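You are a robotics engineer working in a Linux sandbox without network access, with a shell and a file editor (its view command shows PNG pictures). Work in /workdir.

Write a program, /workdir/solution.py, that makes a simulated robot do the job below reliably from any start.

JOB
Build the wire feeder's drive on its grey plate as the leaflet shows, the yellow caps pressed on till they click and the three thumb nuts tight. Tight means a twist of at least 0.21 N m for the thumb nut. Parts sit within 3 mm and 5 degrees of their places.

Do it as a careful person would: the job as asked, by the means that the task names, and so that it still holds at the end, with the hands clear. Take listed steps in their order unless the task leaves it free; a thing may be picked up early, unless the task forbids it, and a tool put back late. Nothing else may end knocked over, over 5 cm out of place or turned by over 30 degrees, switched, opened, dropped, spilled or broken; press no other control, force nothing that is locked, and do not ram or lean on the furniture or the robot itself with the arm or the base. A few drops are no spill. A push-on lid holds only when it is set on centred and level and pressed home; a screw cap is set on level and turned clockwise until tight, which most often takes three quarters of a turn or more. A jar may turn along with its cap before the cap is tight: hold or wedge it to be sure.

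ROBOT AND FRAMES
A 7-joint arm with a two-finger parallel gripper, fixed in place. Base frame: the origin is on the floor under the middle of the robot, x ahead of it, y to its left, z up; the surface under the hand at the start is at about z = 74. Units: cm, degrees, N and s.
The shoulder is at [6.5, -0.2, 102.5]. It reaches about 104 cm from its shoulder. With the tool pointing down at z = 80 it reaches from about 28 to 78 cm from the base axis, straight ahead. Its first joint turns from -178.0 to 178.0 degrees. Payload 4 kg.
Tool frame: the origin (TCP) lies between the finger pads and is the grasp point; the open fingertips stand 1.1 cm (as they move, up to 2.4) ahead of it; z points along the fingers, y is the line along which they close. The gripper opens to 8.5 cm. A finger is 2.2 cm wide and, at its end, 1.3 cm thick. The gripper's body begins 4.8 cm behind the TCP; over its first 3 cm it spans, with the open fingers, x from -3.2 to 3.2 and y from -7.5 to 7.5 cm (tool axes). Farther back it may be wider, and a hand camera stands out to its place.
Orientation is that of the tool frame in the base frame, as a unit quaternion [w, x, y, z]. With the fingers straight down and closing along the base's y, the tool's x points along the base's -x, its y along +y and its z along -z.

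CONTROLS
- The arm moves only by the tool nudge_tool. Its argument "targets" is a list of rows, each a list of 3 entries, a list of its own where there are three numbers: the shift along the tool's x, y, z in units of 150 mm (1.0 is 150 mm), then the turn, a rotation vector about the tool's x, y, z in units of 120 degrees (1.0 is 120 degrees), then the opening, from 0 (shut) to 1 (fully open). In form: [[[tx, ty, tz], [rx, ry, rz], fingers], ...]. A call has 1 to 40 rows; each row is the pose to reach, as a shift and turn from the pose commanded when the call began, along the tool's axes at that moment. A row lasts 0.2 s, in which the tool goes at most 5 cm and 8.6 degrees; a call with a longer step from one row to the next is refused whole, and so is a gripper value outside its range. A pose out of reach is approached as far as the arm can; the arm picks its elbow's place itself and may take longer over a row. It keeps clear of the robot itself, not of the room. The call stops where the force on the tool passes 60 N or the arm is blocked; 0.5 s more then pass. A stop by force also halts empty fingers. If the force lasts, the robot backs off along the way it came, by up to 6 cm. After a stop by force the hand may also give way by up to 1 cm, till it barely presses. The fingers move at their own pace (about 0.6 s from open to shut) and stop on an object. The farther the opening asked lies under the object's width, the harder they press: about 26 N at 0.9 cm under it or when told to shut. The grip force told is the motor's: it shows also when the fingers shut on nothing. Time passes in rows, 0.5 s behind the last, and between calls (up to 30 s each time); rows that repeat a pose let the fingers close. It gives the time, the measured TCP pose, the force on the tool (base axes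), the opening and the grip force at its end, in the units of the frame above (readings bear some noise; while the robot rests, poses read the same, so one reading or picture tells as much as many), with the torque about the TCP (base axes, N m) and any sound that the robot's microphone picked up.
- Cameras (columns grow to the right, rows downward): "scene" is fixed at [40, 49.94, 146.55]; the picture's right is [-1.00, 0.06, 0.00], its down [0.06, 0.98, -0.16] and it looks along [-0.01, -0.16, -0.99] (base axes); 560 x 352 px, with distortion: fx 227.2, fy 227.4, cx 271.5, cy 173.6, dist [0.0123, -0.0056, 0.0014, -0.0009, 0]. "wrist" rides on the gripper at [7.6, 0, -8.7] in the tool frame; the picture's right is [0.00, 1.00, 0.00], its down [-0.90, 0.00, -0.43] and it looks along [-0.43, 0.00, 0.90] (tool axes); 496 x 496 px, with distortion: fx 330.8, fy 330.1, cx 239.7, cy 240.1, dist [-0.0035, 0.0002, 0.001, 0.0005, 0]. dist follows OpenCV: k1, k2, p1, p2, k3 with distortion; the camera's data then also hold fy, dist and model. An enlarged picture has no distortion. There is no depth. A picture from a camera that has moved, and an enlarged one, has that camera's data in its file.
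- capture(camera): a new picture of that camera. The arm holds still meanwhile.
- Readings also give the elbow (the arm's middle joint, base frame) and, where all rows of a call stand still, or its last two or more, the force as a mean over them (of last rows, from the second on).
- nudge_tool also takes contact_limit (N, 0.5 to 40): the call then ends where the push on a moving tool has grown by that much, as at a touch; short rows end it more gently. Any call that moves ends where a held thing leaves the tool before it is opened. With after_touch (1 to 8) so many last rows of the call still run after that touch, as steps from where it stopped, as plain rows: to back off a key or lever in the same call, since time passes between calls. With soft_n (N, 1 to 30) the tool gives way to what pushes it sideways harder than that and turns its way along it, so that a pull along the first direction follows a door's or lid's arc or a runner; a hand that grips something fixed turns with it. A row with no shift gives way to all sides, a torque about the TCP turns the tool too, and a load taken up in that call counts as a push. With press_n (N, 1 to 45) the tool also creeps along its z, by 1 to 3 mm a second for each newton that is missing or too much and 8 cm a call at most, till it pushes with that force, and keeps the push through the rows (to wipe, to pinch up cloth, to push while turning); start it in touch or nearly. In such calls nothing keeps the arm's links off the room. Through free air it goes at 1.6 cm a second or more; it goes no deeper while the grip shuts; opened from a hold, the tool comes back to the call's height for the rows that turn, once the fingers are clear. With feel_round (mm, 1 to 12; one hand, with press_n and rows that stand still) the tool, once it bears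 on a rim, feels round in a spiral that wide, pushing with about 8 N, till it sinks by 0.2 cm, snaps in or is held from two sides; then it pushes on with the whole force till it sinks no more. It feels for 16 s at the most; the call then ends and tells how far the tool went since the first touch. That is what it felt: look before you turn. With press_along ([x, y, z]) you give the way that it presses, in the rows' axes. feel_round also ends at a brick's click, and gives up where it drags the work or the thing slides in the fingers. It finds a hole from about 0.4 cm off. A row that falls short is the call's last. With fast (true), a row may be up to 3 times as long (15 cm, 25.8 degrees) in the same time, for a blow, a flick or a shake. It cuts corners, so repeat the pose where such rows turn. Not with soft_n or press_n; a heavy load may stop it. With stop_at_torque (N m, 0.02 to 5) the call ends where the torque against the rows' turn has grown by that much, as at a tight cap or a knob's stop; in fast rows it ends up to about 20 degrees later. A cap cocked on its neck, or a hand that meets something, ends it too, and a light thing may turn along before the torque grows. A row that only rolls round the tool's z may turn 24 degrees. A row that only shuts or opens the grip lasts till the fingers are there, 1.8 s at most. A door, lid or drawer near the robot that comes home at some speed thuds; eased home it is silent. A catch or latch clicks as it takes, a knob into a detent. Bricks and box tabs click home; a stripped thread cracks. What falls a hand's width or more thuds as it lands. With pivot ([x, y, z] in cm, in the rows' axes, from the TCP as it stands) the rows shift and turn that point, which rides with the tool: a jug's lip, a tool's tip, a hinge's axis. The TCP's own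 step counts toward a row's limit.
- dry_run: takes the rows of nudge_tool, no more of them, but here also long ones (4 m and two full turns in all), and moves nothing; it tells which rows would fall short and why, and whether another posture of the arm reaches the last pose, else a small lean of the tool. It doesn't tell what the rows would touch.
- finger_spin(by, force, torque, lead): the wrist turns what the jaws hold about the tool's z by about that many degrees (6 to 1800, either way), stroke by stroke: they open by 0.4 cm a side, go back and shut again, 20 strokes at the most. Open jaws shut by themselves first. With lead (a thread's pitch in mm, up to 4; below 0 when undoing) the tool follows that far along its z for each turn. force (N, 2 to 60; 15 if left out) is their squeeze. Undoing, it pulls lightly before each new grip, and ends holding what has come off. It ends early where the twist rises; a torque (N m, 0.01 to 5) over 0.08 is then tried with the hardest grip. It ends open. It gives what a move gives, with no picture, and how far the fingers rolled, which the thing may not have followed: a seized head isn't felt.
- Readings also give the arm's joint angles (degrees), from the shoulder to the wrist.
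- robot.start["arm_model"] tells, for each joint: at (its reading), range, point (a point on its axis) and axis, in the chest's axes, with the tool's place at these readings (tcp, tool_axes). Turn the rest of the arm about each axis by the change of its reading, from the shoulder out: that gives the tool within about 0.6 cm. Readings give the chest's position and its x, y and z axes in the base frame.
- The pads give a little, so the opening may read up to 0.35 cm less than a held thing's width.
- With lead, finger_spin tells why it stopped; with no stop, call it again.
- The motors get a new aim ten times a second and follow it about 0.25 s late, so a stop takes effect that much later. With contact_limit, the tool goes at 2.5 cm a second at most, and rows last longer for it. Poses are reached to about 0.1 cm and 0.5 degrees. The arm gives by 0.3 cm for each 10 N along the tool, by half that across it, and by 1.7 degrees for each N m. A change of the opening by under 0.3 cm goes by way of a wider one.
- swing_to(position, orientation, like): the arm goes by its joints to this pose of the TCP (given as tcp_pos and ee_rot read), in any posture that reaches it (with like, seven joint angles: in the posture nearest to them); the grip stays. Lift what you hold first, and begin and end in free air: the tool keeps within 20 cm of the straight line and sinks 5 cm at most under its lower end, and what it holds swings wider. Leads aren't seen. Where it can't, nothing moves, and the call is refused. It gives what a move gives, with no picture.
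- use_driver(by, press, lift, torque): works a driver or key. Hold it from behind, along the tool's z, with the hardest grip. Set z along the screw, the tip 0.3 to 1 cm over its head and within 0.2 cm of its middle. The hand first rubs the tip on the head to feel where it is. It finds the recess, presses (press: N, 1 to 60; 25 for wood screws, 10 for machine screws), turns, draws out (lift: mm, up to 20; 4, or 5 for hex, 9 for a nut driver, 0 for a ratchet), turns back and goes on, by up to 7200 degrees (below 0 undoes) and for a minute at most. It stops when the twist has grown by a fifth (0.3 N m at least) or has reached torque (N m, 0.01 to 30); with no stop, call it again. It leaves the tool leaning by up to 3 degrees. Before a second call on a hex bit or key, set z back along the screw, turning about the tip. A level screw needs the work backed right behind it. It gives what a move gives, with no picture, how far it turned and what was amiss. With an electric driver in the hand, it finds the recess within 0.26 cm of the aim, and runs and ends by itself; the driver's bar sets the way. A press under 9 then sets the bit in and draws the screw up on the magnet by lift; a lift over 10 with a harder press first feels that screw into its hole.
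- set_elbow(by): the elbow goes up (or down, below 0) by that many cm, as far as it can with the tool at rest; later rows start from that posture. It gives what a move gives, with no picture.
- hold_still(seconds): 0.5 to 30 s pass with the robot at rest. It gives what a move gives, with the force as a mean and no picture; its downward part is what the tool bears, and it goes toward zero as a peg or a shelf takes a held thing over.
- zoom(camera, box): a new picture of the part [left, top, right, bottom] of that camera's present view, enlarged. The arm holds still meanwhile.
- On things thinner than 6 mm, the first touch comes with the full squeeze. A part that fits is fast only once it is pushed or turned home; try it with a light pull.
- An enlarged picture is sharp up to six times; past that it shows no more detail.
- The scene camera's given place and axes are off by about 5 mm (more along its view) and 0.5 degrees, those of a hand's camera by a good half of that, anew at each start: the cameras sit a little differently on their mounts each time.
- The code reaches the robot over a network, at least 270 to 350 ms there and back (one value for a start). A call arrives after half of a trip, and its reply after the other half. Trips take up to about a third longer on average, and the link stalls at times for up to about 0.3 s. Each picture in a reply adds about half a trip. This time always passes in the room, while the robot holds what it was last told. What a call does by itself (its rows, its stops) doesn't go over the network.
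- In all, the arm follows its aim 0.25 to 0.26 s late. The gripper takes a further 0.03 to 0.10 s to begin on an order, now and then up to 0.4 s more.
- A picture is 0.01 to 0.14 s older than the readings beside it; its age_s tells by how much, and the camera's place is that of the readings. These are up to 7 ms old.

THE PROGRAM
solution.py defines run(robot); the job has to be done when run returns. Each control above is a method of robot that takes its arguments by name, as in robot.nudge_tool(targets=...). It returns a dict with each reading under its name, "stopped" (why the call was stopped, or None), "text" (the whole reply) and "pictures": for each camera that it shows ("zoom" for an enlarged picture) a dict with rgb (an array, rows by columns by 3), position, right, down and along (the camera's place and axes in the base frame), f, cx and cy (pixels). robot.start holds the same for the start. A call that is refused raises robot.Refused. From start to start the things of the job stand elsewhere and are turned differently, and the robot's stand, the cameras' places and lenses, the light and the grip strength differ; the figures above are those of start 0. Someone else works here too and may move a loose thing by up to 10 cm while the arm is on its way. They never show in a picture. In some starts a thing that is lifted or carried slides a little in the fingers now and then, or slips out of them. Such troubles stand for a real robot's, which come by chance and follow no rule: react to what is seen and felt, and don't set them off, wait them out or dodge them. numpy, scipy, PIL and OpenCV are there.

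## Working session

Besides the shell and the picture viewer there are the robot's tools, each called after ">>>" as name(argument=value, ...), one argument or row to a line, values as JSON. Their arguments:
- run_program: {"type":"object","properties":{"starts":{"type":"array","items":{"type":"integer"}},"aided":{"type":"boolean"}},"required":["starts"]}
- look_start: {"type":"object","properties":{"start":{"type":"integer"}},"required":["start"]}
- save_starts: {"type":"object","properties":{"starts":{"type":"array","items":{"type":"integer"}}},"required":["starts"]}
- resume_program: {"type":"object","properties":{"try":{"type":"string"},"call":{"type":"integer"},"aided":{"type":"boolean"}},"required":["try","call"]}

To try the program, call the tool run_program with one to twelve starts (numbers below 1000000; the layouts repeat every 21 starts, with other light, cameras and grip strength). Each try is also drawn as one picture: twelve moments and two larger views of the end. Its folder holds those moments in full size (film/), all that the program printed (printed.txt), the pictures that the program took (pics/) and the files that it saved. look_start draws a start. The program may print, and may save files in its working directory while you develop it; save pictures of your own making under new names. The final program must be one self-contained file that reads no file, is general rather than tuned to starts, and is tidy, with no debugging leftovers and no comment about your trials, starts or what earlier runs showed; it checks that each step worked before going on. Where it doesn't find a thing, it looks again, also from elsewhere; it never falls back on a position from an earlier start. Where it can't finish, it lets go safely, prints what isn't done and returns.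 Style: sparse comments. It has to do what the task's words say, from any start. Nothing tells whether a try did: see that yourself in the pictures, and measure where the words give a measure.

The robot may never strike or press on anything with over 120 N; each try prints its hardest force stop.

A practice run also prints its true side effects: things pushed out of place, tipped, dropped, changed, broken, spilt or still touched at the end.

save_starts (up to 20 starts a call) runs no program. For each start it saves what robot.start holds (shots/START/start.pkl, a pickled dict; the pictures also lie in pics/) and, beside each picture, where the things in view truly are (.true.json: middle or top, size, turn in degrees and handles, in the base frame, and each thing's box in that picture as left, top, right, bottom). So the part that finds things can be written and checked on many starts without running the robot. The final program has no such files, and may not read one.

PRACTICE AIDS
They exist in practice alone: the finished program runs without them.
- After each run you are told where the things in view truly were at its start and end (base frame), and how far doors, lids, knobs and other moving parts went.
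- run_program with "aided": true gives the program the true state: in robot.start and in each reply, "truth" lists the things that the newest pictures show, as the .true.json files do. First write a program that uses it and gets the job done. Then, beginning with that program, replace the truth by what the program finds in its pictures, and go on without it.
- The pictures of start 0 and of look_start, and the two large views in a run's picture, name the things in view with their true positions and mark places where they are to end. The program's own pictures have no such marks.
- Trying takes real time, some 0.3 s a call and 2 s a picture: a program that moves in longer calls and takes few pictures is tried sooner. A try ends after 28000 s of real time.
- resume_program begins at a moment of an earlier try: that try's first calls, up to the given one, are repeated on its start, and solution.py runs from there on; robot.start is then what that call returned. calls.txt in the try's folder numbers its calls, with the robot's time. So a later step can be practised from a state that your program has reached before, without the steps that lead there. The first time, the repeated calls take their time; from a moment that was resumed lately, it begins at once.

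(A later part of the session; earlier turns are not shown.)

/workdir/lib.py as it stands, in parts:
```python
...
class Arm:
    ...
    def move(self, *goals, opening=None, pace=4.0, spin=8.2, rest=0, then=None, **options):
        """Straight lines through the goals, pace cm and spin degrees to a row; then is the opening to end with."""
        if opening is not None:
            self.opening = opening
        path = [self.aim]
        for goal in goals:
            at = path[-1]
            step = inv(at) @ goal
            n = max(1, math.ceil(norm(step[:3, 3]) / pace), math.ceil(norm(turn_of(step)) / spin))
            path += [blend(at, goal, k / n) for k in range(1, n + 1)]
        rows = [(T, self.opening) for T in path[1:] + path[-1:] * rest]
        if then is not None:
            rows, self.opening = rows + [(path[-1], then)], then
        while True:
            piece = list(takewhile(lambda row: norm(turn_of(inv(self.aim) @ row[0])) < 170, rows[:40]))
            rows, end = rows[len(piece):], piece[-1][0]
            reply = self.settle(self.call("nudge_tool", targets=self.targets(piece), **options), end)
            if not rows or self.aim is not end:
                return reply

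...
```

```bash
cd /workdir; n=$(grep -n "TESTDROP" runs/039_start10/debug.txt | head -1 | cut -d: -f1); sed -n "$n,$((n+190))p" runs/039_start10/debug.txt | cut -c1-200 | sed "s/nudge_tool//; s/q \[.*\] STOP/STOP/; s/q \[[-0-9, ]*\]//"
```

```text
TESTDROP 122 pinion [ 68.871 -16.909  78.104] 2.8 by bridge [ 71.153 -13.571  74.568]
   [123 259.3]  {'targets': 4} tcp [69.08, -17.04, 80.84] F [-0.4, -0.2, 0.1] w 3.5   
DROPPED test drop [18.538 12.896 -0.223]
   [124 260.6]  {'targets': 2} tcp [68.78, -16.96, 86.75] F [0.0, 0.4, -0.6] w 3.5   
   [126 264.2]  {'targets': 12} tcp [55.77, 1.35, 105.21] F [-0.9, -0.9, -0.2] w 8.55   
ON PLATE None None
   [129 268.1]  {'targets': 10} tcp [68.21, -16.64, 106.07] F [1.5, -0.1, 0.1] w 8.55   
examine 131 [ 69.638 -17.94   74.058] ('pinion', 27)
grasp pinion [ 69.223 -16.794  74.965] 27 [0. 0. 1.] 3.55 5.2 [-15.884  65.882  77.404   8.568   5.955 -73.834]
   [133 286.6]  {'targets': 18} tcp [69.91, -19.62, 86.15] F [-0.5, 0.0, 0.6] w 5.12   
close look [ 0.027 -0.074 -0.145] [ 1.091 -3.045  2.916] 0.86
   [135 288.9]  {'targets': 1} tcp [69.67, -19.51, 83.63] F [-0.1, 0.9, -0.5] w 5.12   
   [136 294.3]  {'targets': 22, 'contact_limit': 5} tcp [69.38, -18.13, 77.14] F [-0.8, 1.0, 0.0] w 5.12   
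   [137 295.9]  {'targets': 2} tcp [69.39, -18.14, 77.16] F [0.3, -0.8, -0.3] w 3.52   
width 3.52 3.55
   [138 297.0]  {'targets': 1} tcp [69.39, -18.13, 77.85] F [-0.2, 0.4, -1.7] w 3.52   
set down [23.  6. -7.] [0. 0. 1.]
   [141 307.6]  {'targets': 21} tcp [62.32, -21.53, 80.68] F [0.2, 0.0, -2.0] w 3.52   
SLID [ 0.101  0.006 -0.   ] 0.38 1.0 free [0.241 0.027 0.085] [-0.918  6.294  0.008] 0.75
   [144 311.9]  {'targets': 1, 'contact_limit': 3} tcp [62.18, -21.62, 77.6] F [0.8, -0.2, -2.0] w 3.52   
   [145 314.3]  {'targets': 6, 'contact_limit': 3} tcp [62.29, -21.51, 76.79] F [0.4, 0.8, -0.1] w 3.52 STOP stopped in row 6: the force on the tool changed by 
   [146 315.8]  {'targets': 2} tcp [62.28, -21.51, 76.79] F [-0.1, 0.4, -0.5] w 4.79   
   [147 317.4]  {'targets': 4} tcp [61.66, -21.32, 80.87] F [0.1, -0.1, 1.2] w 4.79   
grasp pinion [ 62.182 -21.498  74.061] 0 None 2.0 3.6 [-20.942  60.146  77.995   0.      0.      0.   ]
   [149 320.8]  {'targets': 6} tcp [62.22, -21.48, 86.94] F [0.5, 0.5, 0.6] w 3.56   
close look [-0.001  0.01   0.   ] [-0.  0. -0.] 0.87
   [151 322.9]  {'targets': 1} tcp [62.21, -21.5, 84.63] F [0.1, -0.7, -0.5] w 3.56   
   [152 328.2]  {'targets': 22, 'contact_limit': 5} tcp [62.14, -21.57, 77.99] F [0.5, 0.0, 0.1] w 3.56   
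   [153 329.9]  {'targets': 2} tcp [62.16, -21.55, 78.04] F [-0.6, 1.1, 0.3] w 2.0   
width 2.0 2.0
first [-0.041  0.021 -0.008] 0.78
slant [-0.132  0.246 -0.227] [1.994 0.874 0.001]
   [155 331.8]  {'targets': 1} tcp [62.11, -21.5, 78.8] F [0.5, 0.7, -1.2] w 2.0   
   [157 347.4]  {'targets': 23} tcp [52.66, 1.35, 89.94] F [-0.1, 0.0, -0.5] w 2.0   
   [158 348.9]  {'targets': 3} tcp [52.6, 1.42, 88.95] F [0.1, 0.4, -1.5] w 2.0   
off [-0.017 -0.101  3.921] [-0.181  0.195  0.134]
   [160 351.0]  {'targets': 3} tcp [52.67, 1.54, 87.88] F [-0.3, -1.3, -1.2] w 2.0   
off [0.002 0.014 2.861] [-0.218 -0.36   0.137]
   [162 354.9]  {'targets': 11, 'contact_limit': 5} tcp [52.68, 1.45, 85.03] F [-0.2, -1.1, 0.0] w 2.0 STOP stopped in row 11: the force on the tool changed 
short [ 0.015 -0.037  0.019]
   [163 356.3]  {'targets': 2} tcp [52.69, 1.45, 85.03] F [-0.3, 0.1, -0.5] w 2.65   
   [164 358.4]  {'targets': 6} tcp [52.49, 1.45, 95.13] F [0.0, -0.6, 1.0] w 2.65   
   [167 364.0]  {'targets': 19} tcp [55.76, 1.47, 105.07] F [-0.3, -0.5, -0.4] w 8.52   
placed [ 0.008 -0.004  0.038] [-0.041  0.013 -0.   ] 0.84
=== STEP inlet guide 364.0
grasp inlet guide [65.883 38.878 74.058] 0 [0. 0. 1.] 1.56 3.2 [32.129 70.492 77.104 -0.     0.    50.609]
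   [170 371.0]  {'targets': 17} tcp [65.84, 37.57, 86.06] F [0.0, -0.3, 0.6] w 3.22   
close look [0.03  0.124 0.   ] [ 0.    -0.    -0.133] 0.97
   [172 373.2]  {'targets': 1} tcp [65.83, 37.64, 83.46] F [-0.4, -0.3, -0.4] w 3.22   
   [173 378.4]  {'targets': 22, 'contact_limit': 5} tcp [65.6, 37.49, 76.98] F [0.5, 0.7, 0.4] w 3.18   
   [174 379.9]  {'targets': 2} tcp [65.62, 37.5, 77.02] F [1.0, 0.6, -0.3] w 1.76   
width 1.76 1.56
   [175 380.9]  {'targets': 1} tcp [65.65, 37.62, 77.85] F [-0.6, -0.3, -0.9] w 1.76   
set down [-22.954  -3.089  -7.   ] [0. 0. 1.]
   [178 387.5]  {'targets': 15} tcp [51.61, 23.68, 80.89] F [0.5, -0.5, -0.1] w 1.82   
SLID [-0.105  0.01   0.001] 0.26 1.0 free [-0.333 -0.007  1.347] [ 0.509 -2.914 -0.598] 0.37
   [181 391.3]  {'targets': 1, 'contact_limit': 3} tcp [51.72, 23.73, 80.06] F [0.0, -0.4, 1.1] w 1.82 STOP stopped in row 1: the force on the tool changed by as 
   [182 392.8]  {'targets': 2} tcp [51.71, 23.73, 80.06] F [0.4, -0.2, 1.1] w 3.08   
   [183 394.4]  {'targets': 4} tcp [51.72, 23.7, 84.08] F [-0.3, 0.9, 0.2] w 3.08   
grasp inlet guide [53.126 24.463 74.056] 0 None 1.56 3.2 [27.438 53.088 79.002  0.     0.     0.   ]
   [185 396.7]  {'targets': 5} tcp [53.09, 24.49, 88.02] F [0.8, 0.6, -0.9] w 3.08   
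examine 187 [61.408 27.758 74.058] ('drive roll', 0)
close look [ 0.168  0.009 -0.   ] [-0.     0.     1.375] 0.59
   [188 408.1]  {'targets': 1} tcp [53.42, 24.48, 85.47] F [0.5, -0.1, 0.8] w 3.08   
   [189 413.3]  {'targets': 22, 'contact_limit': 5} tcp [53.45, 24.44, 78.98] F [0.6, -0.3, -0.3] w 3.08   
   [190 414.8]  {'targets': 2} tcp [53.45, 24.44, 79.01] F [0.5, -0.2, 1.1] w 1.64   
width 1.64 1.56
first [ 0.084 -0.057 -0.002] 0.26
   [192 416.5]  {'targets': 1} tcp [53.39, 24.44, 79.87] F [-0.3, -0.7, -0.2] w 1.64   
   [194 426.9]  {'targets': 22} tcp [56.18, 9.67, 89.57] F [1.0, -0.1, 0.3] w 1.64   
   [195 428.3] set_elbow {'by': 20} tcp [56.17, 9.63, 89.57] F [0.1, 0.5, 0.1] w 1.64   {'out of reach, approached as far as the arm can': 'row 1'}
   [196 429.7]  {'targets': 3} tcp [56.19, 9.64, 88.49] F [0.7, 0.0, -0.2] w 1.64   
SLID [-0.034 -0.037 -0.001] 0.25 1.0 free [-0.552  0.03   0.927] [ 0.082 -9.527  0.059] 0.44
off [-0.531  0.013  1.604] [0.288 9.274 0.16 ]
   [198 432.7]  {'targets': 2} tcp [56.26, 10.0, 88.47] F [0.5, -0.2, -0.1] w 1.64   
SLID [-0.026 -0.006  0.001] 0.37 1.0 free [-0.668 -0.014  0.729] [ 0.08  -3.346 -0.412] 0.45
off [-0.536  0.051  0.682] [0.062 3.395 0.539]
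   [200 436.6]  {'targets': 7, 'contact_limit': 5} tcp [56.17, 9.83, 87.54] F [0.1, -0.1, 0.2] w 1.64   
short [-0.057 -0.137 -0.261]
   [201 438.1]  {'targets': 2} tcp [56.19, 9.82, 87.58] F [0.5, 0.9, 0.6] w 2.19   
   [202 440.1]  {'targets': 6} tcp [56.21, 9.92, 97.63] F [0.9, 0.4, 0.8] w 2.19   
   [205 446.5]  {'targets': 23} tcp [55.76, 1.46, 105.08] F [-0.6, -0.3, -0.8] w 8.5   
placed [-0.08   0.054 -0.613] [-0.009  0.566 -0.045] 0.37
   [208 449.6]  {'targets': 5} tcp [55.74, 1.38, 105.08] F [0.4, -1.8, 0.7] w 8.5   
   [211 454.9]  {'targets': 17} tcp [59.75, 4.55, 97.01] F [0.0, -0.3, 0.8] w 8.5   
   [214 461.5]  {'targets': 24} tcp [57.58, 15.26, 96.94] F [-0.6, 0.2, 0.0] w 8.5   
SECOND LOOK (array([-1.561,  0.079,  1.863]), array([-0.152, 77.235,  0.514]))
DROPPED the inlet guide isn't seen in its place [-13.753   1.379  15.882]
   [216 493.4]  {'targets': 2} tcp [57.74, 15.27, 102.89] F [0.4, -0.1, 0.4] w 8.5   
   [218 498.2]  {'targets': 18} tcp [55.8, 1.5, 105.27] F [-0.2, -0.8, -0.8] w 8.5   
   [221 503.4]  {'targets': 17} tcp [59.81, 4.51, 97.0] F [-0.3, 0.1, -0.2] w 8.5   
   [224 510.0]  {'targets': 24} tcp [57.8, 15.3, 97.01] F [0.1, 0.2, 0.3] w 8.5   
ON PLATE [-9.871  0.058  1.851] 77.24330608872484
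grasp inlet guide [56.261 11.378 82.908] 77 [0. 0. 1.] 1.56 3.2 [  9.695  51.014  85.753  19.645  -3.152 -98.901]
   [227 548.3]  {'targets': 31} tcp [56.31, 5.53, 94.15] F [0.1, 0.6, -0.7] w 3.15   
close look [ 0.003 -0.095  0.169] [-0.429  1.613  0.256] 0.94
   [229 550.3]  {'targets': 1} tcp [56.18, 6.46, 92.12] F [1.0, -0.2, 0.1] w 3.15   
   [230 555.6]  {'targets': 22, 'contact_limit': 5} tcp [56.31, 8.44, 85.83] F [0.7, 0.2, -0.7] w 3.15   
   [231 557.2]  {'targets': 2} tcp [56.3, 8.47, 85.83] F [-0.2, 1.1, 0.5] w 1.77   
width 1.77 1.56
   [232 558.3]  {'targets': 1} tcp [56.24, 8.4, 86.69] F [-0.5, 0.1, 0.2] w 1.77   
set down [-26.086  -3.05   -7.   ] [0. 0. 1.]
   [235 570.7]  {'targets': 23} tcp [52.2, 29.25, 81.48] F [-0.9, 0.4, -1.0] w 1.77   
   [236 572.8] set_elbow {'by': 20} tcp [52.17, 29.27, 81.46] F [0.1, -0.1, -0.3] w 1.77   {'out of reach, approached as far as the arm can': 'row 1'}
SLID [0.071 0.012 0.011] 0.68 1.0 free [-0.128  0.015  0.17 ] [ 0.102 -1.57  -0.007] 0.84
   [239 577.9]  {'targets': 1, 'contact_limit': 3} tcp [52.02, 29.51, 78.08] F [0.0, 0.3, 0.1] w 1.77   
   [240 579.8]  {'targets': 5, 'contact_limit': 3} tcp [52.05, 29.6, 77.46] F [0.2, 0.3, 0.4] w 1.77 STOP stopped in row 5: the force on the tool changed by 
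   [241 581.2]  {'targets': 2} tcp [52.05, 29.59, 77.46] F [-0.8, 0.0, -0.8] w 2.96   
   [242 582.9]  {'targets': 4} tcp [50.31, 32.6, 79.55] F [-0.2, 1.1, -0.1] w 2.96   
grasp inlet guide [53.167 27.595 74.055] 0 None 1.56 3.2 [30.335 54.637 79.002 -0.    -0.    89.895]
   [244 591.3]  {'targets': 34} tcp [53.03, 27.92, 87.57] F [-0.7, 0.6, -0.1] w 3.16   
   [245 593.1]  {'targets': 5} tcp [53.26, 27.6, 88.01] F [0.2, -0.6, 1.1] w 3.16   
   [246 595.1] set_elbow {'by': 20} tcp [53.17, 27.64, 88.03] F [-0.7, 0.2, -0.1] w 3.16   {'out of reach, approached as far as the arm can': 'row 1'}
close look [-0.051  0.192 -0.   ] [ 0.    -0.     0.148] 0.93
   [248 597.3]  {'targets': 1} tcp [53.06, 27.62, 85.6] F [-0.2, -0.2, 0.3] w 3.16   
   [249 602.6]  {'targets': 22, 'contact_limit': 5} tcp [53.13, 27.77, 79.07] F [0.1, 0.4, -0.5] w 3.16   
   [250 604.0]  {'targets': 2} tcp [53.11, 27.78, 79.06] F [-0.4, 0.0, 0.3] w 1.59   
width 1.59 1.56
first [0.01  0.019 0.016] 0.79
slant [-0.04  -0.001  0.052] [-0.012  0.163 -0.001]
   [252 605.9]  {'targets': 1} tcp [53.09, 27.75, 79.82] F [-0.1, 0.3, -0.7] w 1.59   
   [254 613.5]  {'targets': 19} tcp [56.18, 9.82, 89.48] F [0.1, -0.9, -0.6] w 1.59   
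   [255 614.9]  {'targets': 3} tcp [56.17, 9.73, 88.42] F [0.9, 0.9, 0.2] w 1.59   
off [ 0.024 -0.008  2.368] [-0.156  0.112 -0.373]
   [257 617.1]  {'targets': 3} tcp [56.1, 9.77, 87.47] F [-0.4, -0.4, -1.0] w 1.59   
off [ 0.024 -0.07   1.427] [-0.125  0.046  0.162]
   [259 619.8]  {'targets': 6, 'contact_limit': 5} tcp [56.25, 9.81, 86.05] F [-1.2, 0.6, 3.7] w 1.59   
short [ 0.07  -0.008 -0.047]
   [260 621.3]  {'targets': 2} tcp [56.16, 9.84, 85.86] F [-0.7, -0.1, -0.5] w 2.19   
   [261 623.3]  {'targets': 6} tcp [56.15, 9.84, 95.83] F [-0.2, -0.7, -0.4] w 2.19   
   [264 628.7]  {'targets': 18} tcp [55.72, 1.32, 105.13] F [0.2, 0.3, 0.1] w 8.46   
placed [ 0.086  0.093 -0.152] [ 0.633 -1.088  0.245] 0.88
=== STEP centre guide 628.7
grasp centre guide [60.211 43.984 74.058] 0 None 1.56 3.2 [39.059 69.802 79.004  0.001  0.001 56.825]
   [267 635.2]  {'targets': 19} tcp [60.26, 43.91, 88.08] F [0.0, 0.8, 1.5] w 3.11   
close look [-0.026  0.135 -0.   ] [ 0.    -0.    -0.122] 0.94
   [269 637.2]  {'targets': 1} tcp [60.31, 44.12, 85.65] F [-0.8, -0.3, 0.8] w 3.11   
   [270 642.5]  {'targets': 22, 'contact_limit': 5} tcp [60.15, 44.15, 78.93] F [0.0, -0.3, 0.4] w 3.11   
   [271 644.0]  {'targets': 2} tcp [60.17, 44.14, 79.0] F [0.0, -0.3, 0.6] w 1.61   
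width 1.61 1.56
first [0.033 0.018 0.007] 0.69
slant [ 0.248 -0.018  0.231] [-0.388 -1.12   0.037]
   [273 645.9]  {'targets': 1} tcp [60.14, 44.24, 79.68] F [-0.5, -0.9, -1.3] w 1.61   
   [275 660.4]  {'targets': 27} tcp [60.68, 5.92, 90.28] F [0.7, 1.6, 0.0] w 1.61   
   [276 662.3]  {'targets': 5} tcp [56.33, 1.59, 89.45] F [-0.3, 0.3, 0.0] w 1.61   
   [277 663.7]  {'targets': 3} tcp [56.29, 1.56, 88.4] F [0.5, 0.4, -0.3] w 1.61   
SLID [-0.105 -0.008  0.009] 0.7 0.69 free [ 0.044 -0.016 -0.083] [ 0.308  0.868 -0.028] 0.77
off [0.022 0.089 2.52 ] [ 0.076 -1.02   0.257]
   [279 667.0]  {'targets': 3} tcp [56.33, 1.44, 87.39] F [0.4, 0.0, 0.0] w 1.61   
off [-0.005  0.144  1.45 ] [ 0.367 -0.741  0.29 ]
   [281 669.3]  {'targets': 6, 'contact_limit': 5} tcp [56.33, 1.4, 87.07] F [0.3, -0.2, 1.0] w 1.61 STOP stopped in row 4: the force on the tool changed by 
short [ 0.108 -0.016  1.144]
   [282 675.6]  {'targets': 3, 'press_n': 10, 'feel_round': 3} tcp [56.28, 1.17, 86.02] F [-0.5, 0.3, 1.7] w 1.61 STOP stopped in row 3: it sank and bears ag
FELT [ 0.058 -0.246  0.094]
   [283 677.0]  {'targets': 2} tcp [56.28, 1.17, 86.01] F [0.4, -0.1, -0.5] w 2.18   
   [284 679.0]  {'targets': 6} tcp [56.24, 1.19, 96.1] F [0.5, 0.2, 0.0] w 2.18   
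   [287 684.6]  {'targets': 19} tcp [55.84, 1.55, 104.95] F [-0.5, 0.5, 0.0] w 8.52   
placed [ 0.037  0.026 -0.108] [-0.004 -0.288 -0.192] 0.91
=== STEP outlet guide 684.6
grasp outlet guide [46.866 13.749 74.058] 0 None 1.56 3.2 [ 18.599  43.107  79.004   0.      0.    -67.395]
   [290 690.9]  {'targets': 18} tcp [46.78, 13.7, 87.98] F [-0.3, -0.5, 0.1] w 3.16   
close look [ 0.051  0.035 -0.   ] [-0.     0.    -0.483] 0.94
   [292 692.9]  {'targets': 1} tcp [46.86, 13.7, 85.47] F [-1.5, -0.6, 0.3] w 3.16   
   [293 698.2]  {'targets': 22, 'contact_limit': 5} tcp [46.81, 13.81, 78.94] F [-0.3, 0.2, -0.5] w 3.16   
   [294 699.6]  {'targets': 2} tcp [46.83, 13.77, 78.95] F [-0.2, 0.4, 0.8] w 1.61   
width 1.61 1.56
first [0.138 0.012 0.006] 0.77
slant [-0.429  0.031  0.412] [1.091 1.872 0.337]
   [296 701.4]  {'targets': 1} tcp [46.87, 13.77, 79.79] F [0.2, 0.2, -1.3] w 1.61   
   [298 708.3]  {'targets': 8, 'contact_limit': 5} tcp [52.82, 18.19, 81.31] F [0.6, -0.2, -1.1] w 1.61   
   [300 728.3]  {'targets': 34} tcp [56.1, -6.9, 89.45] F [0.0, 1.2, -1.8] w 1.61   
   [301 729.7]  {'targets': 3} tcp [56.16, -6.91, 88.42] F [0.3, -0.9, -1.1] w 1.61   
off [-0.1    0.007  2.473] [-0.072  0.271 -0.275]
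   [303 731.9]  {'targets': 3} tcp [56.14, -7.04, 87.35] F [-0.5, -0.4, -0.9] w 1.61   
off [ 0.005 -0.022  1.394] [-0.105  0.272  0.127]
   [305 734.0]  {'targets': 6, 'contact_limit': 5} tcp [56.15, -6.98, 87.29] F [0.0, -0.1, -1.0] w 1.61 STOP stopped in row 3: the force on the tool changed 
short [-0.023  0.013  1.328]
   [306 752.3]  {'targets': 3, 'press_n': 10, 'feel_round': 3} tcp [56.01, -6.74, 86.26] F [1.1, -0.6, 11.8] w 1.61   {'the tool went since the first touch': 
FELT [-0.163  0.253  0.298]
   [307 754.3]  {'targets': 6} tcp [56.02, -6.77, 87.62] F [-0.6, 0.2, -1.4] w 1.61   
off [-0.286 -0.198  1.699] [-0.523  0.001  0.545]
   [309 756.3]  {'targets': 2} tcp [56.16, -7.03, 87.35] F [0.5, 0.0, -1.3] w 1.61   
off [0.041 0.011 1.389] [ 0.037 -0.21   0.082]
   [311 758.5]  {'targets': 6, 'contact_limit': 5} tcp [56.15, -6.99, 87.35] F [0.2, -0.1, -0.3] w 1.61 STOP stopped in row 3: the force on the tool changed 
short [-0.017  0.002  1.388]
   [312 763.1]  {'targets': 3, 'press_n': 10, 'feel_round': 3} tcp [56.1, -6.76, 86.28] F [-0.4, -0.2, -0.2] w 1.61 STOP stopped in row 3: it sank and bears 
FELT [-0.067  0.232  0.318]
   [313 765.2]  {'targets': 6} tcp [56.1, -7.12, 88.5] F [0.0, 0.6, -1.1] w 1.61   
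off [ 0.148 -0.043  2.477] [ 0.361  0.005 -0.043]
   [315 767.4]  {'targets': 3} tcp [56.2, -6.89, 87.25] F [-0.1, -0.2, -1.4] w 1.61   
off [-0.096  0.044  1.282] [0.306 0.017 0.039]
```

```bash
cd /workdir; ls; wc -l src/*.py; cat build.sh; ls runs | tail -30
```

```text
base.py
build.sh
dev.py
dev_fit.py
dev_hand.py
lib.py
mont.py
pics
runs
shots
solution.py
src
src_v1
start0
tmp
  257 src/a_geom.py
  262 src/b_models.py
  372 src/c_vision.py
   74 src/d_kin.py
  133 src/e_arm.py
  305 src/f_cell.py
  197 src/g_plan.py
  335 src/h_job.py
 1935 total
#!/bin/sh
# usage: build.sh [extra files...] ; concatenates src modules. Without extras the note*() lines are stripped (final program).
cd /workdir
python3 - "$@" <<'PY'
import glob,sys,re
lib='\n\n\n'.join(open(f).read().strip('\n') for f in sorted(glob.glob('src/[a-z]_*.py')))+'\n'
clean=''.join(l for l in lib.splitlines(True) if not re.match(r'\s+note(_\w+)?\(',l))
open('lib.py','w').write(clean)
open('solution.py','w').write(lib+''.join('\n\n'+open(f).read() for f in sys.argv[1:]) if sys.argv[1:] else clean)
PY
033_start189015
033_start210017
033_start21002
033_start231019
033_start42003
033_start63005
033_start84008
034_start147013
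035_start168014
036_start147013
036_start168014
037_start300301
037_start310812
037_start321313
037_start331814
037_start342300
037_start352803
037_start363305
037_start373807
037_start384309
037_start394816
037_start405318
037_start415820
038_start405318
039_start0
039_start1
039_start10
039_start18
039_start3
039_start5
```

```bash
cd /workdir; cat src/a_geom.py src/b_models.py
```

```text
"""Builds the wire feeder's drive.

Parts are found by fitting edge models to the hand camera's pictures. Each one is gauged in the fingers, lowered onto its
pin or into its pocket under a contact limit, and checked in two pictures before the next is fetched.
"""
import math
from contextlib import suppress
from dataclasses import dataclass, replace
from functools import cached_property, lru_cache
from heapq import heappop, heappush
from itertools import chain, islice, takewhile

import cv2
import numpy as np
from scipy.spatial import ConvexHull
from scipy.spatial.transform import Rotation

X, Y, Z = np.eye(3)


# ---------------------------------------------------------------- poses (4 x 4, cm and degrees)

def pose(at=(0, 0, 0), turn=(0, 0, 0)):
    T = np.eye(4)
    T[:3, :3] = Rotation.from_rotvec(turn, degrees=True).as_matrix()
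    T[:3, 3] = at
    return T


def flat(x, y, z, yaw=0.0):
    return pose((x, y, z), (0, 0, yaw))


def frame(at, axes):
    T = np.eye(4)
    T[:3, :3] = Rotation.from_matrix(axes).as_matrix()
    T[:3, 3] = at
    return T


def inv(T):
    return np.linalg.inv(T)


def apply(T, points):
    return np.asarray(points) @ T[:3, :3].T + T[:3, 3]


def turn_of(T):
    return Rotation.from_matrix(T[:3, :3]).as_rotvec(degrees=True)


def heading(v):
    return math.degrees(math.atan2(v[1], v[0]))


def wrap(angle, period=360.0):
    return (angle + period / 2) % period - period / 2


def norm(v):
    return float(np.linalg.norm(v))


def unit(v):
    return np.asarray(v) / (np.linalg.norm(v, axis=-1, keepdims=True) + 1e-12)


def between(a, b):
    return math.degrees(math.acos(np.clip(unit(a) @ unit(b), -1, 1)))


def turn_between(a, b):
    axis = np.cross(a, b)
    return (unit(axis) if norm(axis) > 1e-6 else X) * between(a, b)


def shifted(T, by):
    return pose(by) @ T


def backed(T, by):
    return T @ pose((0, 0, -by))


def blend(A, B, share):
    step = inv(A) @ B
    return A @ pose(step[:3, 3] * share, turn_of(step) * share)


def tool_axes(yaw, lean=0.0):
    """Fingers down with the camera's side toward yaw; lean tips the fingers toward that side."""
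    return flat(0, 0, 0, yaw) @ pose(turn=(0, -lean, 0)) @ np.diag([1.0, -1, -1, 1])


# ---------------------------------------------------------------- shapes

class Shape:
    """Convex solids, with sample points on their sharp edges and the cones that give round outlines."""

    def __init__(self, spacing=0.2):
        self.spacing = spacing
        self.solids, self.planes, self.cones = [], [], []
        self.points, self.tangents = np.zeros((0, 3)), np.zeros((0, 3))

    def _steps(self, length):
        n = max(1, round(length / self.spacing))
        return (np.arange(n)[:, None] + 0.5) / n

    def _add(self, points, tangents):
        self.points = np.vstack([self.points, points])
        self.tangents = np.vstack([self.tangents, np.broadcast_to(tangents, points.shape)])

    @staticmethod
    def _spokes(axis, n):
        u = unit(np.cross(axis, X if abs(axis[0]) < 0.9 else Y))
        a = np.arange(n)[:, None] * 2 * np.pi / n
        return u * np.cos(a) + np.cross(axis, u) * np.sin(a)

    def solid(self, corners):
        self.solids.append(np.array(corners, float))
        self.planes.append(np.unique(ConvexHull(corners).equations.round(5), axis=0))
        return self

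    def line(self, a, b):
        a, b = np.array(a, float), np.array(b, float)
        self._add(a + (b - a) * self._steps(norm(b - a)), unit(b - a))
        return self

    def loop(self, outline, z):
        for a, b in zip(outline, outline[1:] + outline[:1]):
            self.line((*a, z), (*b, z))
        return self

    def ring(self, centre, radius, axis=Z, count=None):
        spokes = self._spokes(axis, count or max(12, round(2 * np.pi * radius / self.spacing)))
        self._add(centre + radius * spokes, np.cross(axis, spokes))
        return self

    def prism(self, outline, z0, z1, edges=True):
        if edges:
            self.loop(outline, z0).loop(outline, z1)
            for p in outline:
                self.line((*p, z0), (*p, z1))
        return self.solid([(*p, z) for p in outline for z in (z0, z1)])

    def box(self, x0, x1, y0, y1, z0, z1, edges=True):
        return self.prism(rectangle(x0, x1, y0, y1), z0, z1, edges)

    def turned(self, base, profile, rings=None, axis=Z, outline=True):
        """A convex body of revolution; profile holds (height, radius), rings which of them show as edges."""
        base, spokes = np.array(base, float), self._spokes(axis, 16)
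        self.solid(np.vstack([base + h * axis + r * spokes for h, r in profile]))
        for k in range(len(profile)) if rings is None else rings:
            self.ring(base + profile[k][0] * axis, profile[k][1], axis)
        for (h0, r0), (h1, r1) in zip(profile, profile[1:]):
            if outline and h1 - h0 > 0.25:
                self.cones.append((base + h0 * axis, axis, h1 - h0, r0, r1))
        return self

    def edges(self, eye):
        """Points and tangents of the edges and outlines that can be seen from eye."""
        points, tangents = [self.points], [self.tangents]
        for base, axis, length, r0, r1 in self.cones:
            v = eye - base
            out = v - (v @ axis) * axis
            c = (r0 + (r1 - r0) / length * (v @ axis)) / (norm(out) + 1e-9)
            if abs(c) > 0.98:
                continue
            for side in (-1, 1):
                spoke = c * unit(out) + side * math.sqrt(1 - c * c) * np.cross(axis, unit(out))
                a, b = base + r0 * spoke, base + length * axis + r1 * spoke
                points.append(a + (b - a) * self._steps(length))
                tangents.append(np.broadcast_to(unit(b - a), points[-1].shape))
        points, tangents = np.vstack(points), np.vstack(tangents)
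        seen = ~self.hides(points, eye)
        return points[seen], tangents[seen]

    def hides(self, points, eye, grow=-0.015):
        hidden = np.zeros(len(points), bool)
        for planes in self.planes:
            start = points @ planes[:, :3].T + planes[:, 3] - grow
            end = planes[:, :3] @ eye + planes[:, 3] - grow
            t = start / np.where(start == end, 1e-12, start - end)
            enter = np.where(start > 0, np.where(end > 0, 2, t), 0).max(1)
            leave = np.where((start <= 0) & (end > 0), t, 1).min(1)
            hidden |= enter < leave
        return hidden

    def distance(self, points):
        """A lower bound of the points' least distance to the shape, below zero inside it; at most 3."""
        low, high = self.corners.min(0) - 3, self.corners.max(0) + 3
        points = points[((points > low) & (points < high)).all(1)]
        return min((points @ p[:, :3].T + p[:, 3]).max(1).min(initial=3.0) for p in self.planes)

    @cached_property
    def corners(self):
        return np.vstack(self.solids)

    @cached_property
    def skin(self):
        """Points all over the surface, closer together on small solids."""
        found = []
        for solid in self.solids:
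            spacing = max(0.3, np.ptp(solid, axis=0).max() / 14)
            a, b = (m.ravel() / 16 for m in np.indices((17, 17)))
            weights = np.c_[a, b, 1 - a - b][a + b <= 1]
            points = np.vstack([solid, *(weights @ solid[ConvexHull(solid).simplices])])
            found.append(points[np.unique(np.round(points / spacing), axis=0, return_index=True)[1]])
        return np.vstack(found)

    @cached_property
    def middle(self):
        return (self.corners.min(0) + self.corners.max(0)) / 2

    @cached_property
    def radius(self):
        return np.linalg.norm(self.corners - self.middle, axis=1).max()

    @cached_property
    def cores(self):
        return np.array([solid.mean(0) for solid in self.solids])

    @cached_property
    def centre_of_mass(self):
        return np.average(self.cores, axis=0, weights=[ConvexHull(solid).volume for solid in self.solids])

    @cached_property
    def rests(self):
        """The directions that can point up when it lies on a table, the most upright first."""
        corners, found = self.corners - self.centre_of_mass, [Z]
        ups = -ConvexHull(corners).equations[:, :3]
        heights = -(corners @ ups.T).min(0)
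        for k in np.argsort(heights):
            tipped = np.vstack([unit(ups[k] + 0.15 * self._spokes(ups[k], 12)), ups[ups @ ups[k] > 0.87]])
            if (corners @ tipped.T).min(0).max() < 1e-4 - heights[k] and all(between(ups[k], other) > 12 for other in found):
                found.append(ups[k])
        return np.array(sorted(found, key=lambda up: -up[2]))

    def lying(self, up):
        """Its pose on the level z = 0 with that direction up and its middle over the origin."""
        T = pose(turn=turn_between(up, Z))
        return shifted(T, -np.r_[apply(T, self.middle)[:2], apply(T, self.corners)[:, 2].min()])


def directions(n):
    """n directions spread evenly over the sphere."""
    z, a = 1 - (2 * np.arange(n) + 1) / n, 2.39996 * np.arange(n)
    return np.c_[np.sqrt(1 - z * z) * np.cos(a), np.sqrt(1 - z * z) * np.sin(a), z]


def rectangle(x0, x1, y0, y1):
    return [(x0, y0), (x1, y0), (x1, y1), (x0, y1)]


def circle(centre, radius):
    return np.array([apply(flat(*centre, yaw), (radius, 0, 0)) for yaw in range(0, 360, 30)])
# ---------------------------------------------------------------- the kit

def gear_shape(disc, disc_top, hub, top, bore):
    shape = Shape().turned((0, 0, 0), [(0, disc), (disc_top, disc)], rings=[])
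    shape.ring(0 * Z, disc - 0.08, count=29).ring(disc_top * Z, disc - 0.12, count=19)
    return shape.turned((0, 0, 0), [(disc_top, hub), (top, hub)]).ring(top * Z, bore).ring(0 * Z, bore)


def roll_shape(radius):
    shape = Shape().turned((0, 0, 0), [(0, radius - 0.11), (0.12, radius), (1.87, radius), (1.99, radius - 0.11)])
    for z, bore in ((0, 0.61), (0.08, 0.53), (1.91, 0.53), (1.99, 0.61)):
        shape.ring(z * Z, bore)
    return shape


def guide_shape(kind):
    shape = Shape().box(-0.88, 0.88, -0.78, 0.78, 0, 3.98)
    nose = [(0.88, 0.4), (1.6, 0.4), (2.6, 0.18)]
    if kind != "outlet":
        shape.turned(3 * Z, nose, [2], X)
    if kind != "inlet":
        shape.turned(3 * Z, nose, [2], -X)
    if kind == "inlet":
        shape.turned(3 * Z, [(0.88, 0.4), (1.4, 0.4)], [], -X).turned(3 * Z, [(1.4, 0.4), (2.4, 0.9)], [1], -X)
    if kind == "outlet":
        shape.turned(3 * Z, [(1.0, 0.65), (1.6, 0.65)], [], X, outline=False)
        shape.turned(3 * Z, [(1.6, 0.4), (2.75, 0.4)], [1], X)
    return shape


def arm_shape(side):
    shape = Shape()
    for x0, x1, top in ((-1.1, 6.5, 1.8), (6.5, 7.5, 0.65), (7.5, 8.2, 1.8)):
        shape.box(*sorted((side * x0, side * x1)), -1, 1, 0, top)
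    boss = [(-1.1, -1), (-1.1, -4.75), (-0.47, -5.4), (0.47, -5.4), (1.1, -4.75), (1.1, -1)]
    shape.prism([(side * 2.2 + x, y) for x, y in boss], 0, 1.8)
    axle = (side * 2.2, -4.3, 0)
    shape.turned(axle, [(1.8, 0.8), (1.97, 0.8)]).turned(axle, [(1.97, 0.5), (4.15, 0.5)])
    shape.turned(axle, [(4.15, 0.4), (4.8, 0.4), (5.0, 0.3)], [2])
    for z in (0, 1.8):
        shape.ring(z * Z, 0.55).ring(side * 4.6 * X + z * Z, 0.47)
    return shape


def cap_shape():
    return Shape(0.15).turned((0, 0, 0), [(0, 0.93), (1.05, 0.95), (1.35, 0.95), (1.62, 0.72)], [0, 1, 2]).ring(0 * Z, 0.5)


def nut_shape():
    shape = Shape(0.15).turned((0, 0, 0), [(0.3, 1.47), (1.95, 1.47), (2.13, 1.31)], [2])
    return shape.turned((0, 0, 0), [(0, 1.0), (0.3, 1.0)], [], outline=False).ring(0 * Z, 0.45)


def lever_shape():
    shape = Shape().turned((0, 0, 0), [(0, 0.89), (2.12, 0.89)]).ring(2.12 * Z, 0.44).ring(0 * Z, 0.44)
    shape.turned(1.1 * Z, [(0.89, 0.33), (4.8, 0.33)], [], Y).turned(1.1 * Z, [(4.8, 0.7), (5.9, 0.7)], [0], Y)
    return shape.turned(1.1 * Z, [(5.9, 0.83), (6.2, 1.12), (8.5, 1.12), (8.8, 0.83)], [0, 3], Y)


def bridge_shape():
    shape = Shape().box(-3, 3, -1, 1, 0, 1.02)
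    for x, radius in ((-1.8, 0.55), (0, 0.46), (1.8, 0.55)):
        shape.ring(x * X, radius).ring(x * X + 1.02 * Z, radius)
    return shape


def plate_shape():
    """The bare plate; its frame has the middle pocket at the origin and the labels toward -y."""
    shape = Shape(0.3).box(-11.5, 11.5, -6.55, 10.95, -1.5, 0, edges=False)
    shape.box(-11, 11, -6, 10.4, -PLATE_HEIGHT, -1.5, edges=False).box(-2.7, 2.7, 10, 12.4, -PLATE_HEIGHT, -1.2, edges=False)
    for x in (-8.3, 0, 8.3):
        shape.box(x - 1.235, x + 1.235, -1.135, 1.135, 0, 1.0).loop(rectangle(x - 0.93, x + 0.93, -0.83, 0.83), 1.0)
    pins = [(0, -3.55, 0.4, 0, 2.45), (0, 6.2, 0.4, 0, 4.23)]
    for side in (-1, 1):
        shape.box(side * 10 - 2.1, side * 10 + 2.1, -7.5, 12.0, -PLATE_HEIGHT, 0.7 - PLATE_HEIGHT, edges=False)
        shape.loop(rectangle(side * 9 - 2.01, side * 9 + 2.01, -5.655, -4.335), 0)
        shape.turned((side * 4, -2.05, 0), [(0, 0.5), (3.95, 0.5)], [])
        pins += [(side * 4, -2.05, 0.4, 3.95, 5.32), (side * 1.8, 6.2, 0.5, 0, 2.57),
                 (side * 6.4, 6.2, 0.4, 0, 1.65), (side * 8.8, 2.8, 0.4, 0, 2.4)]
    for x, y, radius, foot, top in pins:
        shape.turned((x, y, 0), [(foot, radius), (top - 0.2, radius), (top, radius - 0.1)], [2])
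    return shape


def finger_tip(opening):
    """How far the tips stand ahead of the TCP; the fingers ride on links, so they advance as they shut."""
    return math.sqrt(5.75 ** 2 - (opening / 2 - 0.57) ** 2) - 3.3


@lru_cache(None)
def hand_shape(opening):
    shape = Shape()
    y, tip = opening / 2, finger_tip(opening)
    crank = math.radians(40) - math.asin((y - 0.57) / 5.75)
    elbow = (3.06 + 3.2 * math.cos(crank - 0.12), -8.35 + 3.2 * math.sin(crank - 0.12))
    heel = [(y + 2.7, tip - 4.45), (y + 3.3, tip - 4.9), (y + 3.3, tip - 5.9), (y + 1.9, tip - 5.9)]
    pieces = [(1.1, [(y, tip), (y + 0.65, tip), (y + 1.3, tip - 0.65), (y + 1.3, tip - 3.8), (y, tip - 3.8)]),
              (0.9, rectangle(y + 1.3, y + 3.55, tip - 5.9, tip - 3.35)),
              (1.35, [(y, tip - 3.8), (y + 1.5, tip - 3.8), (y, tip - 5.1)] + heel),
              (1.35, heel + [(elbow[0] + 0.8, elbow[1] + 0.5), (elbow[0] + 0.8, elbow[1] - 0.8), (3.0, -9.3)]),
              (1.95, [(y + 0.1, tip - 3.9), (y + 1.4, tip - 3.9), (2.2, -8.0), (0.7, -7.5)])]
    for side in (-1, 1):
        for half, outline in pieces:
            shape.solid([(x, side * y, z) for y, z in outline for x in (-half, half)])
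    return shape.box(-3.2, 3.2, -4.3, 4.3, -9.4, -5.8)


def wrist_shape():
    shape = Shape().box(-5.5, 10, -1.6, 1.6, -12.5, -8.4).turned((0, 0, 0), [(-14, 4.3), (-7.5, 3.9)])
    return shape.turned((1.5, 0, 0), [(-32, 6.6), (-13.8, 6.6)])


class Pinch:
    """Where both pads can bear, as a value or a range for x, y and z: two flat faces, or the axis of a round part."""

    def __init__(self, width, *spans):
        self.width = width
        lengths = np.array([np.ptp(span) for span in spans])
        ticks = [np.linspace(np.min(span), np.max(span), 1 + math.ceil(length / 0.15)) for span, length in zip(spans, lengths)]
        self.patch = np.stack(np.meshgrid(*ticks), -1).reshape(-1, 3)
        self.size = max(1.0, lengths[lengths > 0].prod())
        across = np.eye(3)[lengths == 0]
        angles = np.radians(np.arange(0, 360, 180 if len(across) == 1 else 15))
        self.axes = np.outer(np.cos(angles), across[0]) + np.outer(np.sin(angles), across[-1])


@dataclass(eq=False)
class Grasp:
    width: float
    hold: np.ndarray            # the tool's pose on the part
    opening: float = 0.0
    rest: np.ndarray = None     # the side up with which the part is then set down; None if it is fitted


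@dataclass(eq=False)
class Kind:
    name: str
    shape: Shape
    tone: tuple     # log red/green, log blue/green and log green, less those of the table
    period: float   # the turn after which it looks the same again; 0 if it is round
    grasps: list    # those to fit it with
    pinches: list   # those to fetch it or turn it over with
    reversible: bool = False
    best_up: tuple = (0, 0, 1)  # the nearer to this its upper side, the sooner it can be stood upright

    @property
    def tolerance(self):
        return 0.17 + 0.35 * abs(self.tone[0]), 0.17 + 0.4 * abs(self.tone[1])

    @cached_property
    def sides(self):
        """The directions that may point up when it lies or leans anyhow, as far as they look different."""
        found = []
        for up in [*self.shape.rests, *directions(90)]:
            twins = [apply(flat(0, 0, 0, yaw), up) for yaw in np.arange(0, 360, self.period or 5)]
            if (up[2] > -0.1 or not self.reversible) and all(between(twin, other) > 14 for twin in twins for other in found):
                found.append(up)
        return found


@dataclass(eq=False)
class Thing:
    kind: Kind
    T: np.ndarray

    @property
    def middle(self):
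        return apply(self.T, self.kind.shape.middle)

    @property
    def up(self):
        return tuple(self.T[2, :3].round(2))

    @property
    def tilt(self):
        return between(self.T[:3, 2], Z)

    @property
    def bottom(self):
        return apply(self.T, self.kind.shape.corners)[:, 2].min()

    @property
    def standing(self):
        """Upright on the table, as the parts are laid out."""
        return self.tilt < 0.3 and self.bottom < TABLE_HEIGHT + 2

    @property
    def body(self):
        return self.kind.shape, self.T

    @property
    def overturned(self):
        return Thing(self.kind, self.T @ pose(2 * self.kind.shape.middle[2] * Z, (0, 180, 0)))


@dataclass(eq=False)
class Step:
    kind: Kind
    place: np.ndarray   # in the plate's frame
    depth: float        # how far it goes down its pin or pocket


def from_above(width, tips, headings=range(0, 360, 15), x=0.0, aside=0.0):
    """Grasps with the finger tips at that height on the part."""
    return [Grasp(width, flat(x, 0, tips + finger_tip(width)) @ tool_axes(yaw) @ pose((aside, 0, 0))) for yaw in headings]


def disc_pinches(diameter, low, high, height):
    return [Pinch(diameter, 0, 0, (low, high)), Pinch(height, (-0.7, 0.7), (-0.7, 0.7), height / 2)]


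def guide_kind(name, tone, period, left, right):
    pinches = [Pinch(1.56, (-0.8, 0.8), 0, (0.1, 3.9)), Pinch(right - left, (left + right) / 2, (-0.25, 0.25), (2.75, 3.25)),
               Pinch(3.98, (-0.8, 0.8), (-0.7, 0.7), 2.0)]
    return Kind(f"{name} guide", guide_shape(name), tone, period, from_above(1.56, 2.5, (0, 180)), pinches)


def arm_kind(colour, tone, side):
    pinches = [Pinch(2.0, (side * 3.4, side * 6.5), 0, (0, 1.8)), Pinch(2.0, (-1.1, 1.1), 0, (0, 1.8)),
               Pinch(2.2, side * 2.2, (-4.7, -1.1), (0, 1.8)), Pinch(1.0, side * 2.2, -4.3, (2.0, 4.1)),
               Pinch(1.8, (side * -1.1, side * 6.5), (-1, 1), 0.9), Pinch(1.8, (side * 1.1, side * 3.3), (-3.4, -1), 0.9)]
    return Kind(f"{colour} arm", arm_shape(side), tone, 360, from_above(2.0, 0.35, (0, 180), side * 4.8), pinches)


TABLE_HEIGHT, PLATE_HEIGHT = 74.0, 7.0
OPEN_EDGES, WALLS = (-63.0, -16.5), (62.5, 56.0)    # the bench's bounds in x and y of the plate's frame
STEEL, BRASS = (-0.19, 0.27, 0.0), (0.06, -0.59, -0.2)
LEAFLET = Shape().solid([(x, y, z) for x in (-21.2, 21.2) for y, z in ((0, 0), (0, 0.4), (15.2, 26.8), (16.5, 26.8), (19.3, 0))])
PLATE, WRIST, TABLE = plate_shape(), wrist_shape(), Shape().box(-200, 200, -200, 200, -9, 0, edges=False)
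KINDS = {kind.name: kind for kind in (
    Kind("gear", gear_shape(2.45, 1.3, 1.2, 1.98, 0.53), STEEL, 0, from_above(4.7, 0.3),
         disc_pinches(4.7, 0, 1.3, 1.98) + [Pinch(2.4, 0, 0, (1.3, 2.0))]),
    Kind("pinion", gear_shape(1.83, 1.25, 1.0, 2.48, 0.43), BRASS, 0, from_above(2.0, 1.5),
         disc_pinches(3.55, 0, 1.25, 2.48) + [Pinch(2.0, 0, 0, (1.25, 2.48))]),
    guide_kind("inlet", (-0.13, 0.2, 0.4), 360, -2.4, 2.6),
    guide_kind("centre", (-0.83, -0.16, -0.3), 180, -2.6, 2.6),
    guide_kind("outlet", BRASS, 360, -2.6, 2.75),
    Kind("drive roll", roll_shape(1.98), (-0.05, -0.41, 0.0), 0, from_above(4.0, 0.6), disc_pinches(4.0, 0.1, 1.9, 2.0), True),
    arm_kind("red", (0.82, 0.19, -0.7), -1),
    arm_kind("blue", (-0.49, 0.8, -0.4), 1),
    Kind("bridge", bridge_shape(), STEEL, 180, from_above(2.0, 0.25, (0, 180)),
         [Pinch(2.0, (-3, 3), 0, (0, 1)), Pinch(6.0, 0, (-1, 1), (0, 1)), Pinch(1.0, (-3, 3), (-1, 1), 0.5)], True),
    Kind("pressure roll", roll_shape(1.78).ring(Z, 1.79), (-0.23, 0.36, -1.2), 0, from_above(3.55, 0.9, aside=0.4),
         disc_pinches(3.55, 0.1, 1.9, 2.0), True),
    Kind("cap", cap_shape(), (0.05, -0.95, 0.2), 0, from_above(1.9, 0.35), disc_pinches(1.9, 0, 1.35, 1.6)),
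    Kind("lever", lever_shape(), (-0.19, 0.28, -0.45), 360,
         [grasp for tips in (0.9, 1.3) for side in (-1, 1)
          for grasp in from_above(1.8, tips, side * np.array([70, 80, 100, 110]), aside=0.4 * side)],
         [Pinch(2.2, 0, (6.2, 8.5), 1.1), Pinch(0.7, 0, (1.0, 4.7), 1.1), Pinch(1.8, 0, 0, (0, 2.1))], True, (0, -0.5, 1)),
    Kind("nut", nut_shape(), (-0.2, 0.31, -0.9), 0, from_above(2.9, 0.7), disc_pinches(2.9, 0.3, 1.95, 2.15)),
)}

STEPS = [Step(KINDS[name], flat(x, y, z), depth) for name, x, y, z, depth in (
    ("gear", -4, -2.05, 0, 5.3), ("gear", 4, -2.05, 0, 5.3), ("pinion", 0, -3.55, 0, 2.45),
    ("inlet guide", -8.3, 0, 0, 1.0), ("centre guide", 0, 0, 0, 1.0), ("outlet guide", 8.3, 0, 0, 1.0),
    ("drive roll", -4, -2.05, 2, 3.3), ("drive roll", 4, -2.05, 2, 3.3),
    ("red arm", -1.8, 6.2, 0, 2.55), ("blue arm", 1.8, 6.2, 0, 2.55), ("bridge", 0, 6.2, 1.8, 2.4),
    ("pressure roll", -4, 1.9, 2, 3.0), ("pressure roll", 4, 1.9, 2, 3.0),
    ("cap", -4, 1.9, 4, 1.0), ("cap", 4, 1.9, 4, 1.0),
    ("lever", -8.8, 2.8, 0, 2.4), ("lever", 8.8, 2.8, 0, 2.4),
    ("nut", -4, -2.05, 4, 1.3), ("nut", 4, -2.05, 4, 1.3), ("nut", 0, 6.2, 2.8, 1.4),
)]
```

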